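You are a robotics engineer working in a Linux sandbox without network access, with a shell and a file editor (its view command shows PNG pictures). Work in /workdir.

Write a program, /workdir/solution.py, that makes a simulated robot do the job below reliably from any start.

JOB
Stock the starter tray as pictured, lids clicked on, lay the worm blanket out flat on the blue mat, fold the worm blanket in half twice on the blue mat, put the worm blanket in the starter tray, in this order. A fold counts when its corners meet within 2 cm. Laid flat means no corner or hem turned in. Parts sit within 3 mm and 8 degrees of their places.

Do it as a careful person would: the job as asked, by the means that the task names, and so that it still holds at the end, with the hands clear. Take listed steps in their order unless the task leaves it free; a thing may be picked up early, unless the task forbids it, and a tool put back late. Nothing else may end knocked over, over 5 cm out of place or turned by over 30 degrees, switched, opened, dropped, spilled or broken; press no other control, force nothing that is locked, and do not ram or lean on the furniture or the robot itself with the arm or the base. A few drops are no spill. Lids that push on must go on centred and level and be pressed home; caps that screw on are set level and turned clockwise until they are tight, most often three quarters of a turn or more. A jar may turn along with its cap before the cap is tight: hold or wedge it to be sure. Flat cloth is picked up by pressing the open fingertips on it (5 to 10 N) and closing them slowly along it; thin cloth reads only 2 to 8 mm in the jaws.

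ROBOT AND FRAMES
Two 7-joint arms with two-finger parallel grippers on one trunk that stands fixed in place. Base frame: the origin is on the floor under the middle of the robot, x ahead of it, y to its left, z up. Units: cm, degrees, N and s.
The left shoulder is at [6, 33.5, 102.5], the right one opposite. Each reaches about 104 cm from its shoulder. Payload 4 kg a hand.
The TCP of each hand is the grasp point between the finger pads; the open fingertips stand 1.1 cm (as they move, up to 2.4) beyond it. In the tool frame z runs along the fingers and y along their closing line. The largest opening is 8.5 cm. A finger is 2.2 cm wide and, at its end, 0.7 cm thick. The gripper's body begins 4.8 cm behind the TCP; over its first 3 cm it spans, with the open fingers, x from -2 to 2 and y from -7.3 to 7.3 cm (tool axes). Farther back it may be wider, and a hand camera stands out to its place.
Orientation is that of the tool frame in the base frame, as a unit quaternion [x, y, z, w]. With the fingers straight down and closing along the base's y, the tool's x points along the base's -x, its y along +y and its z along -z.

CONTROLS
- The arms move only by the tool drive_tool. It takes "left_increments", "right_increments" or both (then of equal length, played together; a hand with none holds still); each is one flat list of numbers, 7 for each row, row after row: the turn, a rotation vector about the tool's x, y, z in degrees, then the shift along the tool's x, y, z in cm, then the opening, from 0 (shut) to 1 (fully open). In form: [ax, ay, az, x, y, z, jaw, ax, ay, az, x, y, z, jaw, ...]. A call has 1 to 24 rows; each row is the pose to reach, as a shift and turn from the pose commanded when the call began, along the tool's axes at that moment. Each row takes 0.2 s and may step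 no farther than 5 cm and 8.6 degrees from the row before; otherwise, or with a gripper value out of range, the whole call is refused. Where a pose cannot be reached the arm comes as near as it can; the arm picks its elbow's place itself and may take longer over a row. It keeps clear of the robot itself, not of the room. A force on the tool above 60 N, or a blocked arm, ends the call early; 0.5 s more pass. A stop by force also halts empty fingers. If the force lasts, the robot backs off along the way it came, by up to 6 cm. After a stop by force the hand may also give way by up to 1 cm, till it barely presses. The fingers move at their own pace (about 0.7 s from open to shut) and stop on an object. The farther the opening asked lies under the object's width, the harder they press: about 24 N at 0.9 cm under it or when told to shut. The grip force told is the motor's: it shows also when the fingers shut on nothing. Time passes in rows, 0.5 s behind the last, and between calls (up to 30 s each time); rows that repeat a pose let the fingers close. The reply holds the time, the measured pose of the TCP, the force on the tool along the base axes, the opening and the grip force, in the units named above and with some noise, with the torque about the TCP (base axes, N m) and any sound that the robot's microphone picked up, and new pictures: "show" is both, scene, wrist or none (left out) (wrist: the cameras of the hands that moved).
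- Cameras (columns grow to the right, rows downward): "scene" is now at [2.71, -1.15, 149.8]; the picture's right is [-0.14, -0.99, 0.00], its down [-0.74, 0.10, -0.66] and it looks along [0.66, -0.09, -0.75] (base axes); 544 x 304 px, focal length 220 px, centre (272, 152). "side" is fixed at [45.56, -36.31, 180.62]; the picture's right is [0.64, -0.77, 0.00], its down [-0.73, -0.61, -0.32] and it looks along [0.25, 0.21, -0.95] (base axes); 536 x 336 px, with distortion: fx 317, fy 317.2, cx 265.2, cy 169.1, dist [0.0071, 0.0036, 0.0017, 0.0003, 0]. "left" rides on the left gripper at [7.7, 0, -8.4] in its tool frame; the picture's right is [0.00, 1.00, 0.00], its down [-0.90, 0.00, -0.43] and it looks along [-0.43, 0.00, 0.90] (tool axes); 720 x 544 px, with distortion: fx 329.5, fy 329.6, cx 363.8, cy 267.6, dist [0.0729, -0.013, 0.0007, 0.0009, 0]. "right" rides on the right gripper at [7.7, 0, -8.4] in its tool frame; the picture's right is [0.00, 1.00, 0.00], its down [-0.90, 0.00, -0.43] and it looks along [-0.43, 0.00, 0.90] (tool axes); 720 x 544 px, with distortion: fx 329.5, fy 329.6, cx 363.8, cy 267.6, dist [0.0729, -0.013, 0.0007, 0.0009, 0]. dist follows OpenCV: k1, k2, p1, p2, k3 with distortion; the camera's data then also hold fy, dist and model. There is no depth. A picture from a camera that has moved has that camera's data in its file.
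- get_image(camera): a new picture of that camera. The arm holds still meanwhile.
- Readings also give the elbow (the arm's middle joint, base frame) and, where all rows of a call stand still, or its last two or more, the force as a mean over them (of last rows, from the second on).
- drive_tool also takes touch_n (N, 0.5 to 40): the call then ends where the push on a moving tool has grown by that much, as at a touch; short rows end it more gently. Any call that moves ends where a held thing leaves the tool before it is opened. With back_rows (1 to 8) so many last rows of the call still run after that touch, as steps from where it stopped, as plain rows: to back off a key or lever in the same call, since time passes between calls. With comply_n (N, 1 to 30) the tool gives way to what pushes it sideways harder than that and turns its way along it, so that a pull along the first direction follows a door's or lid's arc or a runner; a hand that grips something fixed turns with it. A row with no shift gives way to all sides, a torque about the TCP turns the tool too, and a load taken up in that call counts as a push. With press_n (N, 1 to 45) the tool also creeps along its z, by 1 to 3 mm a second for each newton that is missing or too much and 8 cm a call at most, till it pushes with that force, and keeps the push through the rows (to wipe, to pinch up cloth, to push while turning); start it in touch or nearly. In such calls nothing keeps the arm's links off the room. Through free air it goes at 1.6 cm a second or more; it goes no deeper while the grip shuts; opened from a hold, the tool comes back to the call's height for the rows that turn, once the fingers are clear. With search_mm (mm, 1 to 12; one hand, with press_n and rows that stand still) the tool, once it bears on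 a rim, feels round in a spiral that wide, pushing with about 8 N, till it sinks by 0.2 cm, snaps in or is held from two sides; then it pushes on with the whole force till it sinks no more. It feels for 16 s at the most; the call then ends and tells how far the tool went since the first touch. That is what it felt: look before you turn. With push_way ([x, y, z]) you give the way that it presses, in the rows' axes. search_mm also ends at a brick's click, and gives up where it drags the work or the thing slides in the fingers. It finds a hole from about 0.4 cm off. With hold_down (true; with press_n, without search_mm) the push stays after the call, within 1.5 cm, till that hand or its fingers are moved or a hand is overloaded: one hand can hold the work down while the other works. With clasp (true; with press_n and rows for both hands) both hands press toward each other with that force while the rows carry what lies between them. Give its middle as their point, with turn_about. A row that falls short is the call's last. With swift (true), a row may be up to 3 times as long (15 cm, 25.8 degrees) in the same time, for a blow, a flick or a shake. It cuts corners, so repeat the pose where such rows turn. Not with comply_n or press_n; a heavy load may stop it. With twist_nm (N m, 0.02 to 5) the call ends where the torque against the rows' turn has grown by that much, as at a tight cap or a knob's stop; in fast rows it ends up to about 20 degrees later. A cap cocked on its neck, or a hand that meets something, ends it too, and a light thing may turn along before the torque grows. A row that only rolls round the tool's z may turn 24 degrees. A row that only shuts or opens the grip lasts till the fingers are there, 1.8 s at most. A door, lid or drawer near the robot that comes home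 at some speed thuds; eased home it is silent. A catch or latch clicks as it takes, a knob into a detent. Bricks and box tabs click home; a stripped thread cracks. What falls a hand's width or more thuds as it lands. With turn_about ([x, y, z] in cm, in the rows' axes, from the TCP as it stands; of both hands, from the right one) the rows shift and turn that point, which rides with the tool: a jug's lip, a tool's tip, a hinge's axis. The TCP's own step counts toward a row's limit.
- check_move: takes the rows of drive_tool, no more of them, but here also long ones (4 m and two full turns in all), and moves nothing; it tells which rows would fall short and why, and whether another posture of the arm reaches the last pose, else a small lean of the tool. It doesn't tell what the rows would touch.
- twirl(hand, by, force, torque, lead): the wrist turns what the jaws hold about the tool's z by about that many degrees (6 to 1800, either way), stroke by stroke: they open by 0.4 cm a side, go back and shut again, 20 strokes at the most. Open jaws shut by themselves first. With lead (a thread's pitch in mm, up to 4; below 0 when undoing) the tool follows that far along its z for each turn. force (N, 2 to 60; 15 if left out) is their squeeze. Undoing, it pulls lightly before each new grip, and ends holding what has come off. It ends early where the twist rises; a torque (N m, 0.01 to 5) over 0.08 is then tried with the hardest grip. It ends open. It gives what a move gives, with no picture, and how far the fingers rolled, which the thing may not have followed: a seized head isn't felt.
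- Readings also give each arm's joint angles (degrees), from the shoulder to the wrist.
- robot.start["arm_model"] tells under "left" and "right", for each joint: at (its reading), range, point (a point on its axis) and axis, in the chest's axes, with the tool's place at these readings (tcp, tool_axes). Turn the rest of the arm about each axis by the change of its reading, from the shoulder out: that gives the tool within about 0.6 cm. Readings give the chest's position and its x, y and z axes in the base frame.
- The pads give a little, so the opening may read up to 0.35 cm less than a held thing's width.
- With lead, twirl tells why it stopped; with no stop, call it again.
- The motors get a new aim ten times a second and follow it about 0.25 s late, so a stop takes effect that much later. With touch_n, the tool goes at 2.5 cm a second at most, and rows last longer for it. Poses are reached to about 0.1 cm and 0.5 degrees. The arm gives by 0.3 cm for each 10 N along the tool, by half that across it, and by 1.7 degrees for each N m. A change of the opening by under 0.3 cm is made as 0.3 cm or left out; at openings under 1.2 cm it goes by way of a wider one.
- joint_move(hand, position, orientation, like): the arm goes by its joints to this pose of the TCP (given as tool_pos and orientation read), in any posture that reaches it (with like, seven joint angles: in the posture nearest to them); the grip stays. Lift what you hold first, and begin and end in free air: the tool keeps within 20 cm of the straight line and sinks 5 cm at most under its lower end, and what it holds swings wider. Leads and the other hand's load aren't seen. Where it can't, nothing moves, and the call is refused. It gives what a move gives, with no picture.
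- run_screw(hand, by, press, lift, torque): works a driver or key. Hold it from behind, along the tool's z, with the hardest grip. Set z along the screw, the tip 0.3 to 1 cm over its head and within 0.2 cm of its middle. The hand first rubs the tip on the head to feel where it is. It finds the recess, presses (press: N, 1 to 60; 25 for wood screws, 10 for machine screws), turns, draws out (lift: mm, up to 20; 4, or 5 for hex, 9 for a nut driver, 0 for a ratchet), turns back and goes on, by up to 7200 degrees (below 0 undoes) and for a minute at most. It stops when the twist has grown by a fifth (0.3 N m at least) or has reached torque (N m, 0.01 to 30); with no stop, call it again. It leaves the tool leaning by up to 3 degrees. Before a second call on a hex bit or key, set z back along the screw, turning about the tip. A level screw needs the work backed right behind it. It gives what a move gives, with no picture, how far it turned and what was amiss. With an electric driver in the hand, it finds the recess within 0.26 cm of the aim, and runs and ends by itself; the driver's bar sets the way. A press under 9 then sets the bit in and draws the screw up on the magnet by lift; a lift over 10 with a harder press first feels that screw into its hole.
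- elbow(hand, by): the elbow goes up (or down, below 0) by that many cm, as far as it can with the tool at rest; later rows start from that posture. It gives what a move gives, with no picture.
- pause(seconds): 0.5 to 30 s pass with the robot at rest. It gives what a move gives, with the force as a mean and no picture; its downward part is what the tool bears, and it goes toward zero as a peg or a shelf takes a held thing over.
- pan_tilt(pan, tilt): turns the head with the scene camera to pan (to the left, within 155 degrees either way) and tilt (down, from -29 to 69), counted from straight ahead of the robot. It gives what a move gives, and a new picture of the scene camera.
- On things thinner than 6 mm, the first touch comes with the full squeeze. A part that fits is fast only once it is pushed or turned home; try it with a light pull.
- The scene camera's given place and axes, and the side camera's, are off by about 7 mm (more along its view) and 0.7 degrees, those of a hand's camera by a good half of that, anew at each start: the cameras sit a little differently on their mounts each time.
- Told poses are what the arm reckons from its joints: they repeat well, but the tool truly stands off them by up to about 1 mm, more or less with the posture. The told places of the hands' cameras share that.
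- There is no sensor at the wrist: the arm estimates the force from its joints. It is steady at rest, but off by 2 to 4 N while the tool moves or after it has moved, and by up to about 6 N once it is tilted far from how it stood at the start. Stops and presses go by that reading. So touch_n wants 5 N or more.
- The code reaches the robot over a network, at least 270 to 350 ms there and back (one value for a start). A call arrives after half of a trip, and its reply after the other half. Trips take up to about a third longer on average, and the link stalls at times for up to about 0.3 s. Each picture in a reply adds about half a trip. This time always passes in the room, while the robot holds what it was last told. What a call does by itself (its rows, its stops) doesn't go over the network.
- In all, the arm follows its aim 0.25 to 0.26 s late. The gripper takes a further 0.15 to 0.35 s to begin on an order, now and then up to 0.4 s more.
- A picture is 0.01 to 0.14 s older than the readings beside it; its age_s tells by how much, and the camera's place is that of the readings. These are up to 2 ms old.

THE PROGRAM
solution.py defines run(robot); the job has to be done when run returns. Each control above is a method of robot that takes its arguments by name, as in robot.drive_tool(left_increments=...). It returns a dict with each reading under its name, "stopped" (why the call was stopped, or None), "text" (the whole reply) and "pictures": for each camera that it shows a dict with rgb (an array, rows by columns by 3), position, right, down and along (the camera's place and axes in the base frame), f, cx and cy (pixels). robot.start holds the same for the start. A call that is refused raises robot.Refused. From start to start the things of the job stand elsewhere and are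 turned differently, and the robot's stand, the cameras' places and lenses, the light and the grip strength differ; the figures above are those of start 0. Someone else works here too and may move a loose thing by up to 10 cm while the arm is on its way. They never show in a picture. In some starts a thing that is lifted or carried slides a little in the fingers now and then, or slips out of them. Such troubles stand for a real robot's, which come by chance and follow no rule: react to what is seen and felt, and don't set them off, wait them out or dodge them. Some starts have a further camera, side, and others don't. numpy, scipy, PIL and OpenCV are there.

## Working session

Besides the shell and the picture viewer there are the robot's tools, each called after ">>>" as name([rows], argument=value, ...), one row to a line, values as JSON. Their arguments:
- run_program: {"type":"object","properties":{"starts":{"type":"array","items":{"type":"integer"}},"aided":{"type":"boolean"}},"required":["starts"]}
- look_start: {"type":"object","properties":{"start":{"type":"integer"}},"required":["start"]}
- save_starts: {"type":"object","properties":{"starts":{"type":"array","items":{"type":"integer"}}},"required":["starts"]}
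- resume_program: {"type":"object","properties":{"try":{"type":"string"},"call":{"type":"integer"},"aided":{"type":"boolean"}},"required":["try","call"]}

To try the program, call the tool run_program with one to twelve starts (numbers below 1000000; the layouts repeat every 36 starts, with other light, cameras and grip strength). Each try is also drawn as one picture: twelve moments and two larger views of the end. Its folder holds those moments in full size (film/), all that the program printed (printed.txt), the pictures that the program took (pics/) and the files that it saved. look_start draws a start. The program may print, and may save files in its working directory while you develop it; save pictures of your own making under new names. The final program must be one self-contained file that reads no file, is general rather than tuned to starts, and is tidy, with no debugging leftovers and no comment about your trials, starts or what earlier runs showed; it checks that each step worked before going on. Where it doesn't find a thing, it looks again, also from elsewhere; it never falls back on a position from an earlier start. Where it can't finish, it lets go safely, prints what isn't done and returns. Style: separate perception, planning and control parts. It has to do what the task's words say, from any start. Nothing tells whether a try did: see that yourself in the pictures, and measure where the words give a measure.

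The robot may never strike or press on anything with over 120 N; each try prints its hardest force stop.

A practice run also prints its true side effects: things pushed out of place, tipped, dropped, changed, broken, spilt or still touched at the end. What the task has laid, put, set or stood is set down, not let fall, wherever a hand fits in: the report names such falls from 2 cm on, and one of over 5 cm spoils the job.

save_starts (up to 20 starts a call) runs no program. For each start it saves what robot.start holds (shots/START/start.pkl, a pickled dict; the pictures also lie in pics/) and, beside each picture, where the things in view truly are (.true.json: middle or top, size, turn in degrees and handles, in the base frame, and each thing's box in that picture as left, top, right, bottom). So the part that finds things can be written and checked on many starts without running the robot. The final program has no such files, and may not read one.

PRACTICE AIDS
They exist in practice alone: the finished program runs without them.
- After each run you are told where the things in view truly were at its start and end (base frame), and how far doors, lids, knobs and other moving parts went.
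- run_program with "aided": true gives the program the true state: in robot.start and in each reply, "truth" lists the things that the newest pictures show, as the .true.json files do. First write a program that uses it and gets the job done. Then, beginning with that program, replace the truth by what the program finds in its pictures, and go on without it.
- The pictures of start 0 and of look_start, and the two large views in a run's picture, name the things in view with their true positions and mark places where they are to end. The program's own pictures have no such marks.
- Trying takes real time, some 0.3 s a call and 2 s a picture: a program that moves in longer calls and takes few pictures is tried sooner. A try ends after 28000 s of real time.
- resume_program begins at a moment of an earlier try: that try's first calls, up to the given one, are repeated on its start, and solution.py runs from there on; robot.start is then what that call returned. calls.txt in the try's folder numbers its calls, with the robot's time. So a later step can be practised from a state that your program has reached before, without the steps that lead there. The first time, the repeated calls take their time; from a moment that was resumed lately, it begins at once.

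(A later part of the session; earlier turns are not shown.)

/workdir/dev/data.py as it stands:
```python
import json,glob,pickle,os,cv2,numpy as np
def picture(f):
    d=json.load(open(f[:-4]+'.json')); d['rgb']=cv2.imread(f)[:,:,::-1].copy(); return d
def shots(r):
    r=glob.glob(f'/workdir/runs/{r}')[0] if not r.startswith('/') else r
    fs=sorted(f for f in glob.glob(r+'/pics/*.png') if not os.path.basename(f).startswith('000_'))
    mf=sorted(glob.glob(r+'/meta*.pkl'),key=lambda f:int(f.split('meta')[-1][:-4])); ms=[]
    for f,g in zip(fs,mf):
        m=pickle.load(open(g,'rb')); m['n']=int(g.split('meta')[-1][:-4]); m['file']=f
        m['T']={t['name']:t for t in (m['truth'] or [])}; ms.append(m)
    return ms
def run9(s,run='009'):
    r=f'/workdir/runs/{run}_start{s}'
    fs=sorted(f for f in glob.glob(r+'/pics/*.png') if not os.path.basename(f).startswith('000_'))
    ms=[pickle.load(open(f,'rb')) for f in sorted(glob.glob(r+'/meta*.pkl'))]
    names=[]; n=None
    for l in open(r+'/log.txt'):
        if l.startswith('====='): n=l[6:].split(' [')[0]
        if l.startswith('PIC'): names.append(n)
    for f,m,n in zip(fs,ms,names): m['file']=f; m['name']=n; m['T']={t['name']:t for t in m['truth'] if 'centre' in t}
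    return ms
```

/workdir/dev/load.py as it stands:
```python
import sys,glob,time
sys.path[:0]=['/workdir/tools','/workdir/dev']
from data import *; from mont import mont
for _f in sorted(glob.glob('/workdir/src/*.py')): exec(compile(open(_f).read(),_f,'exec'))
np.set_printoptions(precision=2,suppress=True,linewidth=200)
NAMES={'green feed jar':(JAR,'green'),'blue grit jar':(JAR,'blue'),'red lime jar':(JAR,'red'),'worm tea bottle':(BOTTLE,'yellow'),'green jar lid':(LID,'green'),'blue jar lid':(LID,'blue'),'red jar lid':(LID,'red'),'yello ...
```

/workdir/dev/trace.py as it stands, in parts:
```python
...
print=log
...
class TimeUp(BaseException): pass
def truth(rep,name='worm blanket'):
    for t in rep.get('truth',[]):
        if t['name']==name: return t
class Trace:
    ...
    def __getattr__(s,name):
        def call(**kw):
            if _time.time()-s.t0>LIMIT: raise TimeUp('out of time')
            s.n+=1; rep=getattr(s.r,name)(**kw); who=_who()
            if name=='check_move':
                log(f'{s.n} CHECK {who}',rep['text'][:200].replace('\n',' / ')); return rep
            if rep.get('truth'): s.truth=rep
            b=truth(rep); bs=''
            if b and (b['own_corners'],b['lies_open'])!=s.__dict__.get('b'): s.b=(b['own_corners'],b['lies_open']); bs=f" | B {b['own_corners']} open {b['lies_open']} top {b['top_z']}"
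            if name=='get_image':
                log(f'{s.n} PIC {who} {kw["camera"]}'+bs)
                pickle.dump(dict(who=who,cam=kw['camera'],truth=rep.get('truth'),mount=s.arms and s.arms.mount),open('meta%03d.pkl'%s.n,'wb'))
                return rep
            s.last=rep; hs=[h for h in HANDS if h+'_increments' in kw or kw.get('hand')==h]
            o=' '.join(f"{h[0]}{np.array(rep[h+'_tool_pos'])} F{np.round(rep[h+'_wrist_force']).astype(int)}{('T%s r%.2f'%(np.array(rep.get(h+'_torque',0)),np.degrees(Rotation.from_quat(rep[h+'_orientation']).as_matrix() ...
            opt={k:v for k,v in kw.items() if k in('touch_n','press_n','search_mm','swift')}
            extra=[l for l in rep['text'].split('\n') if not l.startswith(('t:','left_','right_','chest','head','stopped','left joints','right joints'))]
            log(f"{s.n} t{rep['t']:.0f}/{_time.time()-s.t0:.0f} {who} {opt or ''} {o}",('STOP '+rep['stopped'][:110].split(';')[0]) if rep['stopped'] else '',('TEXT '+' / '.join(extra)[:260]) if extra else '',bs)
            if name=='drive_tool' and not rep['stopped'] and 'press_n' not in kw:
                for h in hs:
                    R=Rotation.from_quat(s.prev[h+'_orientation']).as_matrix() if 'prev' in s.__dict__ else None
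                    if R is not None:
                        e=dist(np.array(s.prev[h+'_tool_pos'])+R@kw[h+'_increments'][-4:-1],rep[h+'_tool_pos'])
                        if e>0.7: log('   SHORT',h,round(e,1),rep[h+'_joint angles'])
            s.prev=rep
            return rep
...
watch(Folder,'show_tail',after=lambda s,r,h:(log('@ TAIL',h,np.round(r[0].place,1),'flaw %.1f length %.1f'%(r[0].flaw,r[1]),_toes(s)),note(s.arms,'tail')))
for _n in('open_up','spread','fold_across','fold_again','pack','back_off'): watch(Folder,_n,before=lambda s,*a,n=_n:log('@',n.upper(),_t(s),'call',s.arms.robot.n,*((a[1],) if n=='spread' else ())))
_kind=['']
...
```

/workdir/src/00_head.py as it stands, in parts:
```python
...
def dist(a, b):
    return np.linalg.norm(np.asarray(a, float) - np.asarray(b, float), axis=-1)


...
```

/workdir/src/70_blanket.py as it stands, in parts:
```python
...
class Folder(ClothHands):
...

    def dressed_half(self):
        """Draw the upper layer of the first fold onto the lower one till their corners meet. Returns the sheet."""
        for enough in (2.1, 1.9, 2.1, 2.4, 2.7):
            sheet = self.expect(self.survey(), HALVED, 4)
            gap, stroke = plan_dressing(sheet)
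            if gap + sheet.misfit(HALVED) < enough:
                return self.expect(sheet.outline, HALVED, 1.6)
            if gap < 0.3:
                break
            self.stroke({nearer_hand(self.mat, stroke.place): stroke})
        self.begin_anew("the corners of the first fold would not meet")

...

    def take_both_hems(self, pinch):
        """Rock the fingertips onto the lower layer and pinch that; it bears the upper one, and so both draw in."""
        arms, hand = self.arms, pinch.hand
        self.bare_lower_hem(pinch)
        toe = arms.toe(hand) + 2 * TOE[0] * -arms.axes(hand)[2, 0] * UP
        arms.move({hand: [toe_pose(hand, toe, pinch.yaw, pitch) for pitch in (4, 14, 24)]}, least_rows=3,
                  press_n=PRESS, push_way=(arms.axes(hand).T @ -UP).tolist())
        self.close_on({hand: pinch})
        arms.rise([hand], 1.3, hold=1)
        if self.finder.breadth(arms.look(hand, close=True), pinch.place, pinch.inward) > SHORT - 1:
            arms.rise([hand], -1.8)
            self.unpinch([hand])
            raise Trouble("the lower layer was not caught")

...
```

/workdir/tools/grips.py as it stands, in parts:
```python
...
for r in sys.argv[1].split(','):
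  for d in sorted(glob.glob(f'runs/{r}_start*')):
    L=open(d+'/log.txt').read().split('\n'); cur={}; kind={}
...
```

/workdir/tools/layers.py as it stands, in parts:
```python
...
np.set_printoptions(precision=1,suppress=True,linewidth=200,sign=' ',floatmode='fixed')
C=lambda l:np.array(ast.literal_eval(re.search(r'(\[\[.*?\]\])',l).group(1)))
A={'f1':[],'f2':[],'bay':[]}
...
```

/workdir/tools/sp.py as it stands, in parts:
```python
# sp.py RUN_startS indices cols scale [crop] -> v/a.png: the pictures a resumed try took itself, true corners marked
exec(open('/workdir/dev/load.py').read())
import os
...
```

View /workdir/v/a.png

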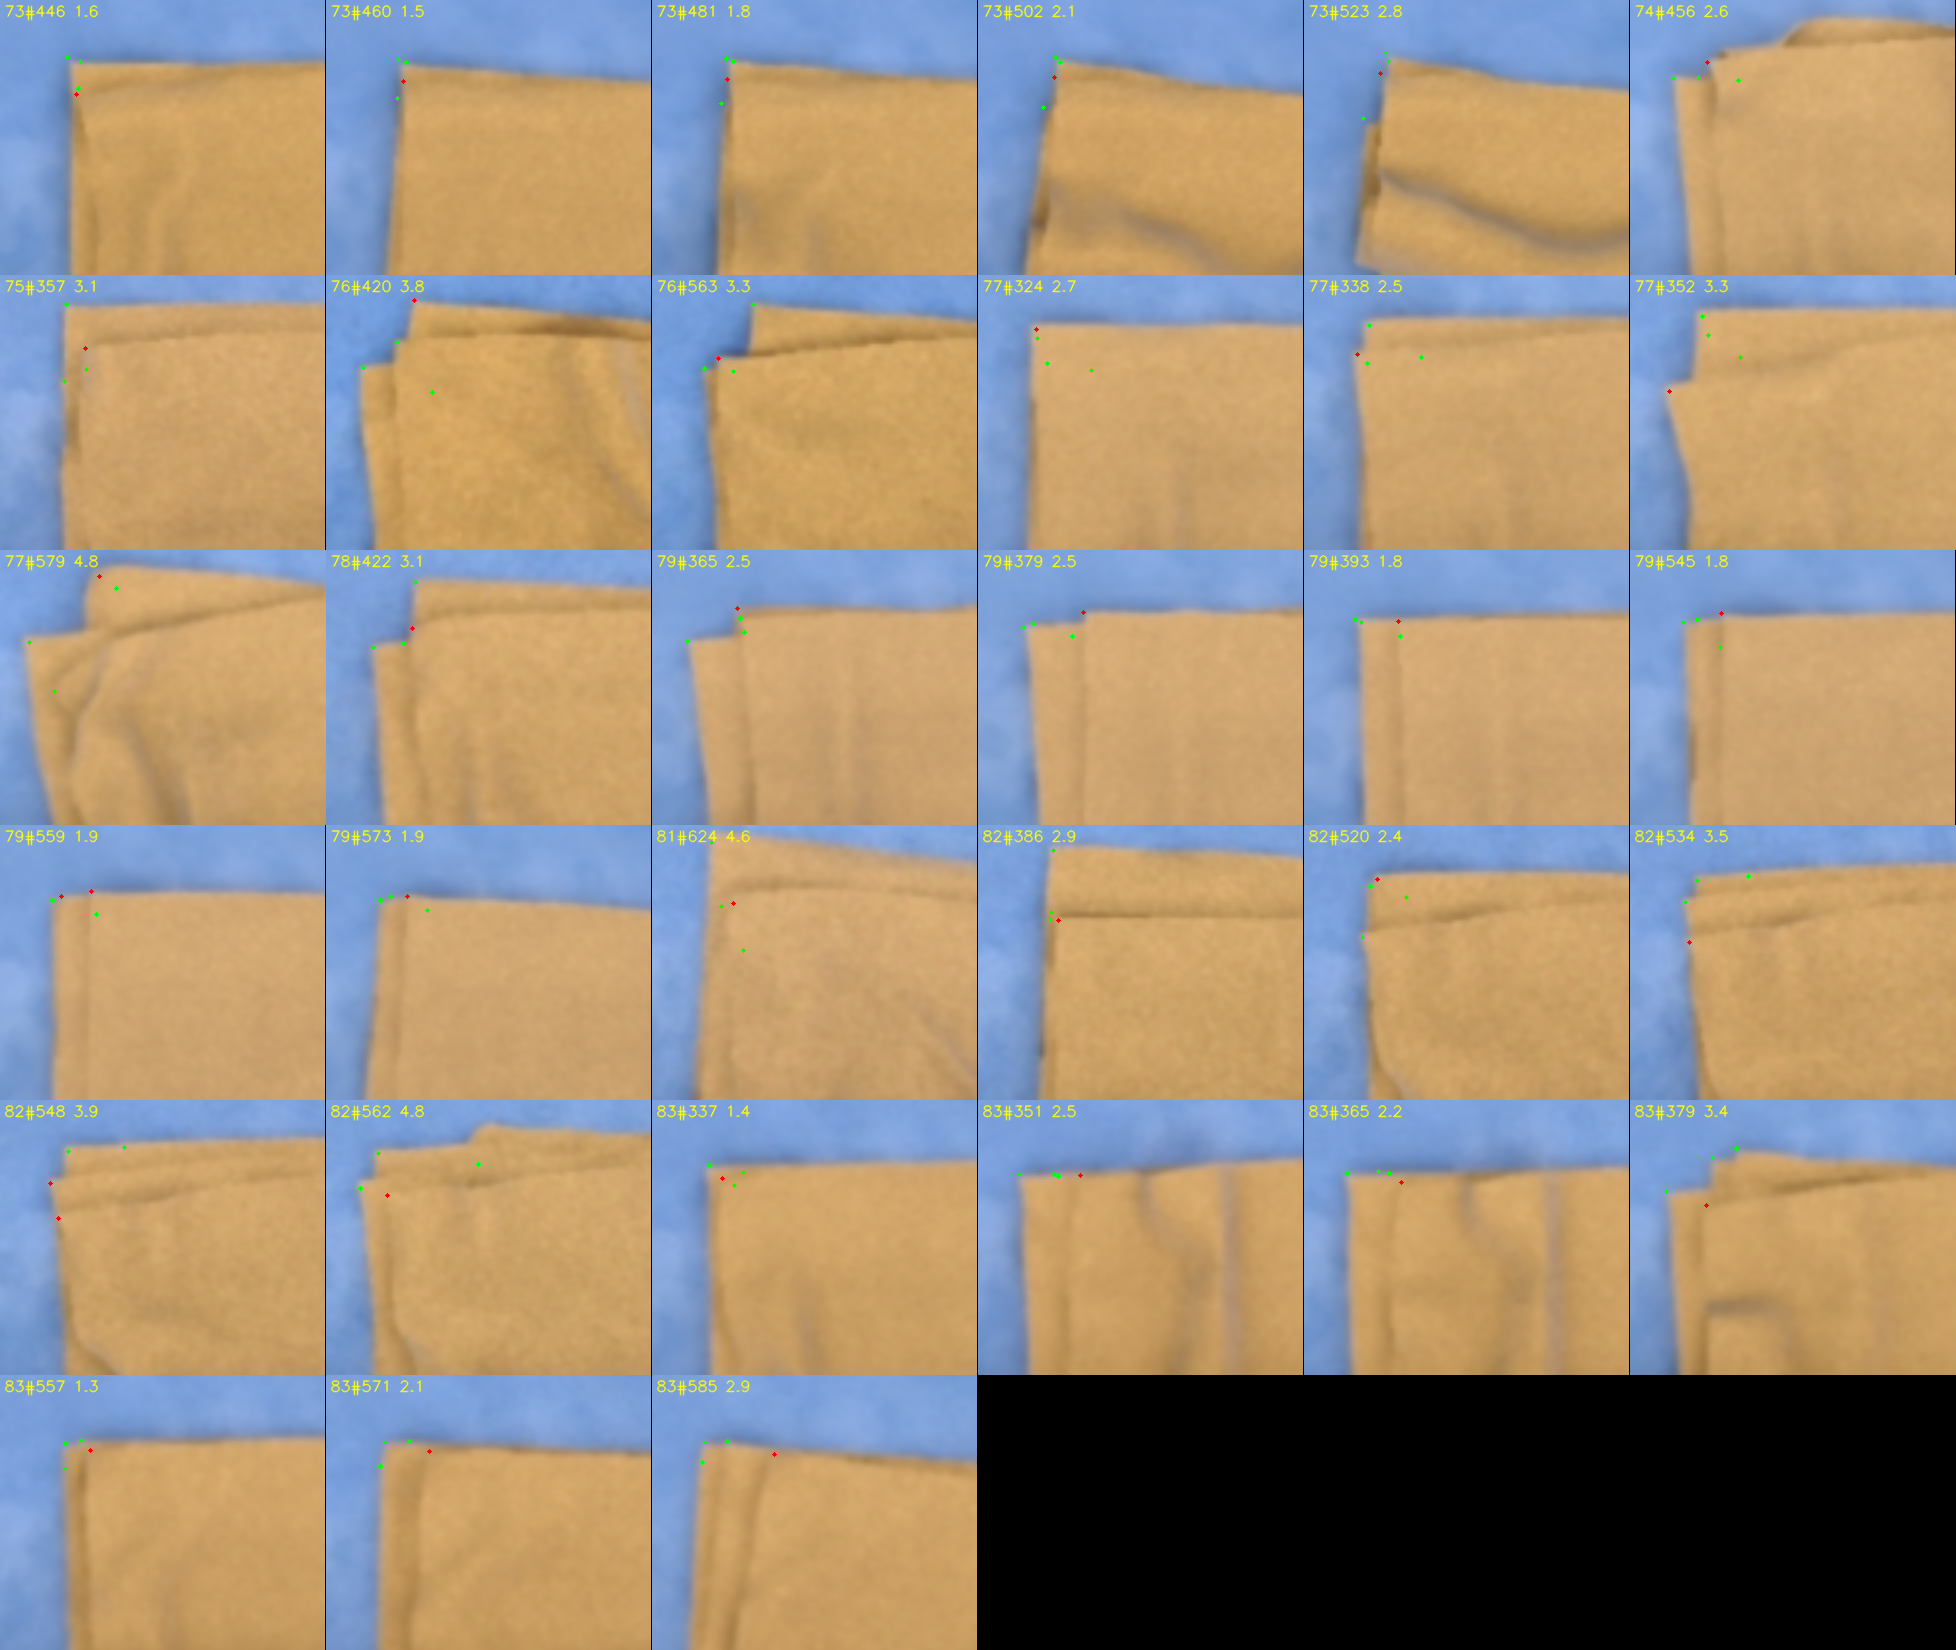

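```bash
cd /workdir; cat > tools/f2trace.py <<'EOF'
import sys,re,glob,numpy as np,ast
np.set_printoptions(precision=1,suppress=True,linewidth=200,sign=' ',floatmode='fixed')
C=lambda l:np.array(ast.literal_eval(re.search(r'(\[\[.*?\]\])',l).group(1)))
exec(open('/workdir/dev/load.py').read())
for r in sys.argv[1].split(','):
  for d in sorted(glob.glob(f'runs/{r}_start*')):
    S=shots(d[5:]); order=None; rows=[]
    for k,m in enumerate(S):
        b=m['T'].get('worm blanket')
        if not b: continue
        c=np.array(b['own_corners']); who=m['who']
        if 'fold_across' in who and 'aim' in who:
            mm=c.mean(0); key={(1,1):0,(-1,1):1,(-1,-1):2,(1,-1):3}
            try:
                o={key[tuple(np.sign(p[:2]-mm[:2]).astype(int))]:k for k,p in enumerate(c)}; order=[o[1],o[2],o[3],o[0]]
            except KeyError: order=None
            rows=[]
        if order is None: continue
        c=c[order]
        if 'dressed_half' in who: rows=[('pre',np.r_[(c[0]-c[1])[:2],(c[3]-c[2])[:2]])]; base=c
        elif rows and 'take_both_hems' in who and who.startswith('take_both'): rows=rows[:1]+[('grip',(c-base)[:,0])]
        elif rows and ('<pack' in who) and who.startswith('survey'):
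            print(d[5:].replace('start',''),' '.join(f'{n}{v}' for n,v in rows),'end',(c-c.mean(0))[:,0],(c-c.mean(0))[:,1]); rows=[]
EOF
python tools/f2trace.py 035,036; ls runs | sed 's/_.*//' | uniq -c | tr '\n' ' '
```

```text
035_84 pre[-0.10  0.20 -1.40  0.40] grip[ 1.90  1.70 -1.80 -2.20] end [-0.20  0.50  0.70 -1.00] [ 0.03 -0.17  0.33 -0.17]
035_85 pre[ 0.20  0.30 -0.20  0.30] grip[ 2.30  1.90 -1.60 -1.90] end [-1.10  0.30  0.40  0.40] [ 0.03  0.12  0.12 -0.28]
035_86 pre[ 0.00 -0.10  0.00  0.30] grip[ 2.20  1.80 -1.30 -1.70] end [-0.75  0.15  0.45  0.15] [ 0.32 -0.18  0.02 -0.18]
035_87 pre[-0.20  0.10 -0.40  0.00] grip[ 2.30  1.70 -1.40 -1.70] end [-0.85  0.25  0.55  0.05] [-0.35 -0.75  0.95  0.15]
035_89 pre[ 1.10  0.10  0.10  0.20] grip[ 2.20  2.30 -2.80 -2.40] end [-0.18  0.52 -0.48  0.12] [ 0.00 -0.30  0.70 -0.40]
035_90 pre[-0.40  2.00  0.60  2.10] grip[ 2.80  2.00 -1.60 -1.50] end [-1.28  0.52 -0.18  0.92] [-0.57  0.62 -0.47  0.43]
035_92 pre[ 0.30 -0.30 -0.40 -0.20] grip[ 2.70  2.30 -1.10 -1.20] end [-0.50  0.00  0.40  0.10] [-0.42  0.88  0.88 -1.32]
035_93 pre[ 0.20  0.10  0.10  0.00] grip[ 2.30  2.00 -1.60 -1.90] end [-0.80  0.20  0.40  0.20] [-0.12  0.08 -0.02  0.08]
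035_93 pre[ 0.20  0.20 -0.90  1.00] grip[ 2.70  3.30 -1.90 -1.70] end [ 0.82 -0.88  0.32 -0.28] [-0.62  0.78 -0.42  0.28]
035_94 pre[ 0.00 -0.10 -0.10  0.10] grip[ 2.00  1.60 -1.40 -1.60] end [-0.95  0.25  0.45  0.25] [ 0.62  0.32 -0.58 -0.38]
035_95 pre[ 0.00  0.00 -0.90  0.10] grip[ 2.30  1.80 -1.20 -1.60] end [-0.80  0.40  0.60 -0.20] [-0.23 -0.33  0.57 -0.03]
036_73 pre[ 0.30 -0.60 -0.80  0.50] grip[ 1.80  1.70 -1.60 -1.70] end [-0.50  0.60  0.70 -0.80] [-0.07 -0.17  0.33 -0.07]
036_74 pre[ 1.10 -0.20  0.20 -0.50] grip[ 1.70  1.20 -2.30 -2.30] end [-0.05 -0.25 -0.15  0.45] [ 0.32 -1.38  1.22 -0.18]
036_75 pre[-0.20 -0.50  1.10  0.20] grip[ 1.60  0.00 -0.50 -0.80] end [-0.73  1.88 -1.23  0.08] [-0.43  0.38  0.47 -0.43]
036_76 pre[ 0.70  0.20  0.40 -0.70] grip[ 2.00  1.40 -2.50 -2.40] end [-1.68  2.02 -0.68  0.32] [-1.22 -0.52  1.58  0.18]
036_76 pre[ 0.50 -0.10  0.50 -0.30] grip[ 2.30  1.40 -2.20 -2.10] end [-0.82  1.88 -0.72 -0.32] [-0.25 -1.05  0.95  0.35]
036_77 pre[-1.30  1.30 -0.20  0.90] grip[ 2.40  1.90 -1.50 -1.80] end [-0.50 -0.80  0.50  0.80] [ 0.25 -1.55  0.65  0.65]
036_77 pre[ 0.60 -0.10 -1.70  0.20] grip[ 1.40  1.20 -2.60 -2.80] end [ 1.53  1.83 -0.67 -2.67] [-1.62 -1.03  1.88  0.78]
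036_78 pre[ 0.80  0.90  0.50  0.00] grip[ 2.10  1.50 -2.20 -2.40] end [-0.70  1.80 -0.90 -0.20] [-0.03 -0.53  1.07 -0.53]
036_79 pre[ 0.80 -0.40 -0.20  0.30] grip[ 2.40  2.30 -2.80 -2.20] end [-0.25  0.65 -0.65  0.25] [-0.65 -0.45  1.65 -0.55]
036_79 pre[ 0.10  0.00  0.10  0.20] grip[ 2.80  2.30 -1.00 -1.30] end [-0.85  0.15  0.25  0.45] [-0.58  0.92  0.32 -0.68]
036_81 pre[ 3.10  0.20 -0.70  0.20] grip[ 0.90  1.00 -1.90 -1.60] end [-2.03  2.38 -0.22 -0.12] [-0.65  0.65  0.25 -0.25]
036_82 pre[ 0.00  0.20  0.20  0.40] grip[ 2.10  1.20 -2.20 -2.60] end [-0.45  2.05 -0.75 -0.85] [ 0.13  0.03  0.13 -0.27]
036_82 pre[-0.80 -1.10 -0.70  0.40] grip[ 2.70  1.90 -1.50 -2.50] end [ 0.17  0.57  0.77 -1.53] [-1.05  0.35  0.05  0.65]
036_83 pre[ 0.00  0.10 -0.50 -0.10] grip[ 2.30  2.10 -1.20 -1.40] end [-0.38  0.12  0.42 -0.18] [-0.25 -0.65  0.75  0.15]
036_83 pre[ 0.20  0.20 -0.40  0.00] grip[ 2.20  1.90 -1.30 -1.60] end [-0.67  0.33  0.42 -0.08] [ 0.45  0.45 -0.25 -0.65]
      1 003       1 004       4 005       6 006       8 007       8 008      12 009       2 011       1 012       1 013      12 014       1 015       1 016       1 017       1 018       1 019       1 020       1 021       1 022       1 023      12 024      12 025       1 026       1 027       1 028       1 029      12 030      12 031       1 032       1 033      12 034      12 035      12 036 
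```

```bash
cd /workdir; sed -n 275,345p src/45_plan_cloth.py
```

```text
            for hand, pitch in zip(HANDS, pitches)}


@dataclass
class Laying:
    """The blanket is lifted till it hangs free, then lowered while the hands draw it out."""
    lifting: list           # bars
    end: Bar                # on the surface, under the last place of the toes
    back: np.ndarray        # the way that the blanket trails
    course: tuple           # (way still to go, height) of the toes
    step: float
    pitches: tuple = (LEAN, LEAN)

    @property
    def lowering(self):
        return [replace(self.end, middle=self.end.middle + xyz(ahead * self.back, up)) for ahead, up in self.course]


def plan_doubling(mat, held):
    """From the diagonal: lay the blanket down doubled, with the other two corners ahead."""
    return Laying([], Bar(xyz(mat.at(-15, -3.5), mat.z), mat.angle + 90, held.span), way(mat.angle),
                  ((25, 27), (25, 22), (5, 5), (0, 1.5)), 2.4)


def plan_spreading(mat, held, body, pitches):
    """From a long hem: lay the blanket out."""
    def bar(ahead, up):
        return Bar(xyz(mat.at(FLAT_AHEAD + ahead, 0), mat.z + up), mat.angle + 90, held.span)

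    run = 30.5 if body > 0 else 29.0
    return Laying([bar(0, SHORT + 2.4)], bar(body * (SHORT / 2 - 0.2), 0), -body * way(mat.angle),
                  ((run, SHORT + 2.4), (run, SHORT - 1.5), (4, 3.5), (0.5, 0.7), (0, 0.6)), 2.4, pitches)


def plan_first_laying(mat, held):
    """From the middle line: lay the two halves down together, the crease on the right."""
    top = Bar(xyz(held.middle, mat.z + 18.8), held.angle, held.span + 0.2)
    return Laying([top], Bar(xyz(mat.at(-2.7, -12), mat.z), mat.angle, top.span), way(mat.angle + 90),
                  ((21.3, 18.8), (21.3, 17.2), (15.3, 14.1), (3, 2.2), (0, 0.9)), 1.8)


def plan_second_laying(mat, held):
    """From the middle line of the folded blanket: lay it down with the new crease toward the robot."""
    top = Bar(xyz(held.middle, mat.z + 13.9), held.angle, held.span + 0.2)
    end = Bar(xyz(mat.at(-11.5, mat.local(held.middle)[1]), mat.z), mat.angle + 90, top.span)
    return Laying([top], end, way(mat.angle),
                  ((20.4, 13.9), (20.4, 12.3), (17.4, 10.9), (8.4, 8.9), (2.5, 2.2), (0, 0.9)), 1.5, (28, 28))


def plan_packing(rings, held):
    """Carry the packet over the tray's wall and lay it down in the middle of the big bay."""
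    middle, along, inward = tray_frame(rings)
    floor = min(ring[2] for ring in rings.values())

    def bar(place, up):
        return Bar(xyz(place, floor + up), heading(inward), held.span + 0.2)

    lifting = [bar(held.middle[:2] + 4 * along, 16), bar(middle + 32 * inward - 4 * along, 16)]
    return Laying(lifting, bar(middle + 16.5 * inward - 5.8 * along, 0), along,
                  ((13.7, 16), (13.7, 12.1), (10.7, 10.7), (6.7, 8.7), (2.5, 2.2), (0, 1.0)), 1.5, (28, 18))
```

```bash
cd /workdir; cat > tools/f2off.py <<'EOF'
import sys,re,glob,numpy as np,ast
exec(open('/workdir/dev/load.py').read())
np.set_printoptions(precision=1,suppress=True,linewidth=200,sign=' ',floatmode='fixed')
R=[]
for r in sys.argv[1].split(','):
  for d in sorted(glob.glob(f'runs/{r}_start*')):
    try: S=shots(d[5:])
    except Exception: continue
    order=None; row=None; base=None; offs={}
    for k,m in enumerate(S):
        b=m['T'].get('worm blanket')
        if not b: continue
        c=np.array(b['own_corners']); who=m['who']
        if 'fold_across' in who and 'aim' in who:
            mm=c.mean(0); key={(1,1):0,(-1,1):1,(-1,-1):2,(1,-1):3}
            try:
                o={key[tuple(np.sign(p[:2]-mm[:2]).astype(int))]:k for k,p in enumerate(c)}; order=[o[1],o[2],o[3],o[0]]
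            except KeyError: order=None
            row=None
        if order is None: continue
        c=c[order]
        if 'bare_lower' in who or 'dressed_half' in who: base=c
        elif who.startswith('take_both') and base is not None:
            p=picture(m['file']); rt=np.array(p['right']); rt=rt*np.sign(rt[0]); pos=np.array(p['position'])
            row=[(pos-(base[1]+base[2])/2)@rt,(pos-(base[0]+base[3])/2)@rt]; g=(c-base)[:,0]
        elif row and ('<pack' in who or 'expect_packet' in who or 'pat' in who) and who.startswith('survey'):
            sp=max(dist(p[:2],q[:2]) for p in c for q in c)
            R.append((row[0],row[1],c[1,0]-c[2,0],c[0,0]-c[3,0],sp,d[5:],g)); row=None
for r in sorted(R,key=lambda r:r[0]): print('in %5.2f out %5.2f -> inner %5.1f outer %5.1f  spread %.1f %s'%r[:6],r[6])
EOF
python tools/f2off.py 030,031,035,036; cat dev/load.py | head -40
```

```text
in -0.34 out  0.45 -> inner  -1.3 outer  -1.3  spread 2.7 036_start77 [ 1.9  1.9 -1.5 -1.3]
in -0.21 out  0.38 -> inner  -0.3 outer  -0.7  spread 1.6 031_start58 [ 1.8  1.4 -1.8 -1.7]
in -0.20 out  0.71 -> inner  -0.1 outer   1.0  spread 2.0 035_start84 [ 1.6  1.7 -1.8 -1.6]
in -0.08 out  0.43 -> inner  -0.2 outer  -0.5  spread 1.1 031_start49 [ 2.3  1.8 -1.6 -2.0]
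in -0.01 out -0.11 -> inner   3.0 outer   0.4  spread 4.2 031_start48 [ 0.6  0.9 -3.0 -2.7]
in  0.01 out -0.10 -> inner  -1.2 outer  -1.1  spread 2.1 035_start91 [ 1.8  2.3 -1.4 -1.0]
in  0.02 out  0.53 -> inner  -0.6 outer  -0.4  spread 1.5 035_start95 [ 2.0  1.8 -1.2 -1.2]
in  0.03 out -0.07 -> inner  -0.2 outer  -1.8  spread 3.3 031_start59 [ 1.9  1.9 -1.1 -1.1]
in  0.08 out  0.13 -> inner  -0.2 outer  -0.9  spread 1.1 035_start86 [ 1.6  1.7 -1.3 -1.1]
in  0.09 out  0.44 -> inner  -1.2 outer   1.2  spread 2.2 035_start93 [ 2.3  3.3 -1.9 -1.3]
in  0.10 out  0.30 -> inner -10.2 outer  -0.3  spread 12.7 031_start48 [ 2.2  1.2  0.0 -1.5]
in  0.12 out  0.03 -> inner   0.0 outer  -1.4  spread 1.4 035_start85 [ 1.7  1.9 -1.6 -1.5]
in  0.13 out -0.17 -> inner  -0.3 outer  -1.0  spread 1.3 035_start93 [ 1.7  2.0 -1.6 -1.6]
in  0.17 out  0.47 -> inner  -0.3 outer  -0.9  spread 1.8 035_start87 [ 1.8  1.7 -1.4 -1.2]
in  0.21 out  0.47 -> inner  -0.1 outer   0.3  spread 1.6 036_start73 [ 1.6  1.7 -1.6 -1.5]
in  0.23 out  0.17 -> inner  -0.3 outer  -1.2  spread 1.9 035_start94 [ 1.6  1.6 -1.4 -1.4]
in  0.28 out -0.11 -> inner   0.6 outer  -1.9  spread 2.0 035_start90 [ 1.7  1.6 -1.4 -1.2]
in  0.31 out -0.06 -> inner   1.3 outer  -0.5  spread 2.5 036_start79 [ 2.0  2.3 -2.8 -1.9]
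in  0.32 out  0.20 -> inner   0.0 outer  -1.7  spread 3.4 031_start56 [ 1.9  1.7 -1.6 -1.7]
in  0.36 out -0.04 -> inner -12.4 outer   0.7  spread 13.2 031_start53 [ 2.5  1.5  0.0 -1.3]
in  0.37 out  0.99 -> inner   2.5 outer   4.2  spread 4.8 036_start77 [ 0.9  1.1 -2.6 -2.3]
in  0.37 out  0.32 -> inner  -0.1 outer  -0.6  spread 1.3 036_start83 [ 1.6  1.9 -1.3 -1.3]
in  0.38 out  1.04 -> inner  -0.2 outer   1.7  spread 2.4 036_start82 [ 2.2  1.9 -1.4 -2.1]
in  0.41 out  0.21 -> inner  -0.1 outer  -1.3  spread 1.8 036_start79 [ 2.2  2.2 -1.0 -1.0]
in  0.44 out  0.70 -> inner  -0.3 outer  -0.2  spread 1.4 036_start83 [ 1.8  2.1 -1.2 -0.9]
in  0.44 out  0.04 -> inner  -0.4 outer  -0.9  spread 1.8 035_start88 [ 1.8  2.0 -1.4 -1.2]
in  0.45 out -0.34 -> inner   2.6 outer  -1.3  spread 4.1 031_start57 [ 1.1  1.6 -2.5 -2.5]
in  0.48 out -0.23 -> inner  -0.1 outer  -0.5  spread 2.6 036_start74 [ 1.3  1.2 -2.3 -2.0]
in  0.52 out -2.17 -> inner   2.3 outer  -1.8  spread 4.3 031_start54 [ 0.6  1.1 -2.5 -2.3]
in  0.53 out  0.08 -> inner   0.9 outer  -0.3  spread 1.3 035_start89 [ 2.0  2.3 -2.8 -1.9]
in  0.60 out  0.72 -> inner  -0.4 outer  -0.6  spread 2.4 035_start92 [ 2.3  2.2 -1.1 -0.7]
in  0.60 out -0.06 -> inner   2.7 outer  -2.0  spread 3.8 036_start76 [ 1.5  1.4 -2.4 -2.0]
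in  0.62 out -0.03 -> inner   2.6 outer  -0.5  spread 3.3 036_start76 [ 1.7  1.4 -2.2 -1.8]
in  0.72 out  0.57 -> inner   2.8 outer   0.4  spread 2.9 036_start82 [ 1.4  1.2 -2.2 -2.0]
in  0.91 out -0.39 -> inner   2.6 outer  -1.9  spread 4.6 036_start81 [ 0.6  1.0 -1.9 -1.5]
in  0.94 out  0.44 -> inner   3.1 outer  -0.8  spread 3.1 036_start75 [ 1.2  0.0 -0.5 -0.5]
in  1.00 out  0.29 -> inner   2.7 outer  -0.5  spread 3.1 036_start78 [ 1.5  1.5 -2.2 -1.9]
import sys,glob,time
sys.path[:0]=['/workdir/tools','/workdir/dev']
from data import *; from mont import mont
for _f in sorted(glob.glob('/workdir/src/*.py')): exec(compile(open(_f).read(),_f,'exec'))
np.set_printoptions(precision=2,suppress=True,linewidth=200)
NAMES={'green feed jar':(JAR,'green'),'blue grit jar':(JAR,'blue'),'red lime jar':(JAR,'red'),'worm tea bottle':(BOTTLE,'yellow'),'green jar lid':(LID,'green'),'blue jar lid':(LID,'blue'),'red jar lid':(LID,'red'),'yellow bottle cap':(CAP,'yellow')}
```

```bash
cd /workdir; grep -n "FOLD_ACROSS" -A32 runs/036_start78/log.txt | sed -n 40,80p | cut -c1-190; cat dev/trace.py | head -70
```

```text
503-@ edge [83.68  9.39] -> [83.86  9.39]
504-365 PIC aim:1892<take<fold_across right
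505-@ edge [56.3   9.55] -> [56.06  9.55]
506-366 t810/1825 touch_down:1902<take<fold_across {'touch_n': 10} l[81.79  9.41 77.36] F[-1  0  1] w4.04 g0 r[57.45  9.52 77.31] F[-1 -1 -1] w3.96 g0   
507-367 t812/1835 touch_down:1904<take<fold_across {'press_n': 9} l[81.86  9.38 76.79] F[-4  1  9] w4.08 g1 r[57.5   9.65 76.77] F[-3 -2 10] w4.04 g2    | B [[56.5, 27.7, 75.2], [55.9, -9.6,
508-@ close [83.9  9.4] | [56.1  9.5]
509-368 t822/1882 close_on:1910<take<fold_across {'press_n': 9} l[82.17  9.74 77.  ] F[-3  5  9] w0.4 g7 r[57.45 10.11 76.89] F[2 5 8] w0.4 g5    | B [[57.1, 27.0, 75.1], [55.8, -7.5, 74.3],
510-369 t825/1891 close_on:1911<take<fold_across  l[82.01  9.4  77.07] F[2 2 2] w0.2 g34 r[57.26  9.59 77.  ] F[ 1 -1  0] w0.2 g35    | B [[57.1, 26.7, 75.1], [55.8, -7.5, 74.3], [83.6, -8.1
511-   SHORT left 0.9 [16.3, 66.8, -12.6, 52.6, 34.0, 38.6, -41.0]
512-   SHORT right 1.0 [50.8, 55.3, 7.4, 76.1, 17.2, 35.1, -60.8]
513-@ held l[82.2  9.4 74.4] w0.2 r[57.1  9.6 74.4] w0.2
514-TRUE pinched [[57.1, 26.7, 75.1], [55.8, -7.5, 74.3], [83.6, -8.1, 74.4], [84.4, 25.0, 75.1]] open 0.92 top 75.8 dist [34.2, 27.8, 33.1, 27.4, 43.7, 43.3]
515-370 t830/1914 lay:1968<fold_across<work  l[81.69 18.87 95.54] F[-2 -2  2] w0.2 g35 r[56.49 18.9  95.48] F[ 1 -1  0] w0.2 g34    | B [[56.4, 20.1, 76.0], [54.5, 18.0, 75.6], [81.9, 17.9, 
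516-371 t834/1937 lay:1970<fold_across<work  l[81.44 -2.26 77.83] F[-2  2  1] w0.2 g35 r[56.44 -2.49 77.81] F[0 2 1] w0.2 g35    | B [[56.5, 14.4, 75.4], [54.2, 14.1, 74.3], [81.8, 15.6, 75.
517-TRUE laid [[56.5, 14.4, 75.4], [54.2, 14.1, 74.3], [81.8, 15.6, 75.0], [83.6, 13.1, 75.0]] open 0.5 top 76.5 dist [2.6, 27.6, 3.1, 27.1, 25.3, 29.4]
518-@ laid l[81.5 -2.5 75.2] w0.2 r[56.2 -2.5 75.2] w0.2
519-372 t836/1948 let_go:1931<fold_across<work  l[81.48 -3.45 78.36] F[0 0 2] w3.44 g0 r[56.43 -3.73 78.43] F[0 2 0] w3.44 g0    | B [[56.5, 14.4, 75.4], [54.2, 14.1, 74.3], [81.8, 15.6, 75.
520-373 t838/1951 let_go:1932<fold_across<work  l[81.4  -3.48 89.27] F[-1  2  1] w3.44 g0 r[56.42 -3.78 89.39] F[ 1  0 -1] w3.44 g0   
521-@ FOLD_AGAIN t838 call 373
522-374 t841/1954 rest:1437<survey<dressed_half  r[ 52.02 -21.96 103.99] F[-1  0  0] w8.52 g0   
523-375 t843/1957 survey:1863<dressed_half<fold_again  l[ 62.91  10.96 109.02] F[-1 -1  1] w8.52 g0   
524-376 PIC survey:1863<dressed_half<fold_again left
525-TRUE survey [[56.5, 14.4, 75.4], [54.2, 14.1, 74.3], [81.8, 15.6, 75.0], [83.6, 13.1, 75.0]] open 0.52 top 75.6 dist [2.6, 27.6, 3.1, 27.1, 25.3, 29.4]
526-@ setback 0.0
527-@ setback 2.5
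528-@ SEEN t843 cover 0.527 len [29.0, 18.5, 27.8, 19.3] skew 0.5 gap [1.9, 19.3] mis [18.7, 1.7, 15.1] splay 31.65 at [69.3, 5.6] 1
529-@ setback 0.0
530-@ setback 2.0

# ---------------- DEV TRACE
import builtins,sys,pickle,time as _time
np.set_printoptions(precision=2,suppress=True,linewidth=220)
_L=open('log.txt','w')
def log(*a): builtins.print(*a,file=_L,flush=True)
print=log
def _who():
    f=sys._getframe(2); o=[]
    while f and len(o)<3:
        n=f.f_code.co_name
        if n not in('_drive','move','go','look','<lambda>','attempt','rise','view_from','press_down','grip','call','shift','slide','wrapped','step','remaining_steps','<dictcomp>','<listcomp>'): o.append(f'{n}:{f.f_lineno}' if not o else n)
        if n=='run': break
        f=f.f_back
    return '<'.join(o)
LIMIT=4500; DETAIL=False
_run=run
class TimeUp(BaseException): pass
def truth(rep,name='worm blanket'):
    for t in rep.get('truth',[]):
        if t['name']==name: return t
class Trace:
    def __init__(s,r): s.r=r; s.start=r.start; s.Refused=r.Refused; s.n=0; s.t0=_time.time(); s.last=r.start; s.arms=None; s.truth=r.start
    def __getattr__(s,name):
        def call(**kw):
            if _time.time()-s.t0>LIMIT: raise TimeUp('out of time')
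            s.n+=1; rep=getattr(s.r,name)(**kw); who=_who()
            if name=='check_move':
                log(f'{s.n} CHECK {who}',rep['text'][:200].replace('\n',' / ')); return rep
            if rep.get('truth'): s.truth=rep
            b=truth(rep); bs=''
            if b and (b['own_corners'],b['lies_open'])!=s.__dict__.get('b'): s.b=(b['own_corners'],b['lies_open']); bs=f" | B {b['own_corners']} open {b['lies_open']} top {b['top_z']}"
            if name=='get_image':
                log(f'{s.n} PIC {who} {kw["camera"]}'+bs)
                pickle.dump(dict(who=who,cam=kw['camera'],truth=rep.get('truth'),mount=s.arms and s.arms.mount),open('meta%03d.pkl'%s.n,'wb'))
                return rep
            s.last=rep; hs=[h for h in HANDS if h+'_increments' in kw or kw.get('hand')==h]
            o=' '.join(f"{h[0]}{np.array(rep[h+'_tool_pos'])} F{np.round(rep[h+'_wrist_force']).astype(int)}{('T%s r%.2f'%(np.array(rep.get(h+'_torque',0)),np.degrees(Rotation.from_quat(rep[h+'_orientation']).as_matrix()[2,1]))) if DETAIL else ''} w{rep[h+'_gripper_width']} g{rep[h+'_grip_force']:.0f}" for h in hs)
            opt={k:v for k,v in kw.items() if k in('touch_n','press_n','search_mm','swift')}
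            extra=[l for l in rep['text'].split('\n') if not l.startswith(('t:','left_','right_','chest','head','stopped','left joints','right joints'))]
            log(f"{s.n} t{rep['t']:.0f}/{_time.time()-s.t0:.0f} {who} {opt or ''} {o}",('STOP '+rep['stopped'][:110].split(';')[0]) if rep['stopped'] else '',('TEXT '+' / '.join(extra)[:260]) if extra else '',bs)
            if name=='drive_tool' and not rep['stopped'] and 'press_n' not in kw:
                for h in hs:
                    R=Rotation.from_quat(s.prev[h+'_orientation']).as_matrix() if 'prev' in s.__dict__ else None
                    if R is not None:
                        e=dist(np.array(s.prev[h+'_tool_pos'])+R@kw[h+'_increments'][-4:-1],rep[h+'_tool_pos'])
                        if e>0.7: log('   SHORT',h,round(e,1),rep[h+'_joint angles'])
            s.prev=rep
            return rep
        return call
def which(robot):
    K=[(52.85,12.69),(44.82,10.34),(51.49,17.3),(43.72,14.29),(43.27,15.67),(53.64,8.77),(44.62,11.04),(50.53,20.01),(53.75,8.04),(45.02,9.46),(43.84,13.92),(52.65,13.62)]
    return int(np.argmin(np.linalg.norm(np.array(K)-robot.start['left_tool_pos'][:2],axis=1)))
def note(arms,tag):
    b=truth(arms.robot.truth)
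    if not b: return log('TRUE',tag,'none')
    c=np.array(b['own_corners']); e=[dist(c[i],c[j]) for i,j in((0,1),(1,2),(2,3),(3,0),(0,2),(1,3))]
    log('TRUE',tag,b['own_corners'],'open',b['lies_open'],'top',b['top_z'],'dist',np.round(e,1).tolist())
    return c
def begin(robot):
    t=Trace(robot); a=Arms(t); t.arms=a; return a

def watch(cls,name,before=None,after=None):
    f=getattr(cls,name)
    def wrapped(s,*a,**k):
        if before: before(s,*a,**k)
        r=f(s,*a,**k)
        if after: after(s,r,*a,**k)
        return r
    setattr(cls,name,wrapped)
```

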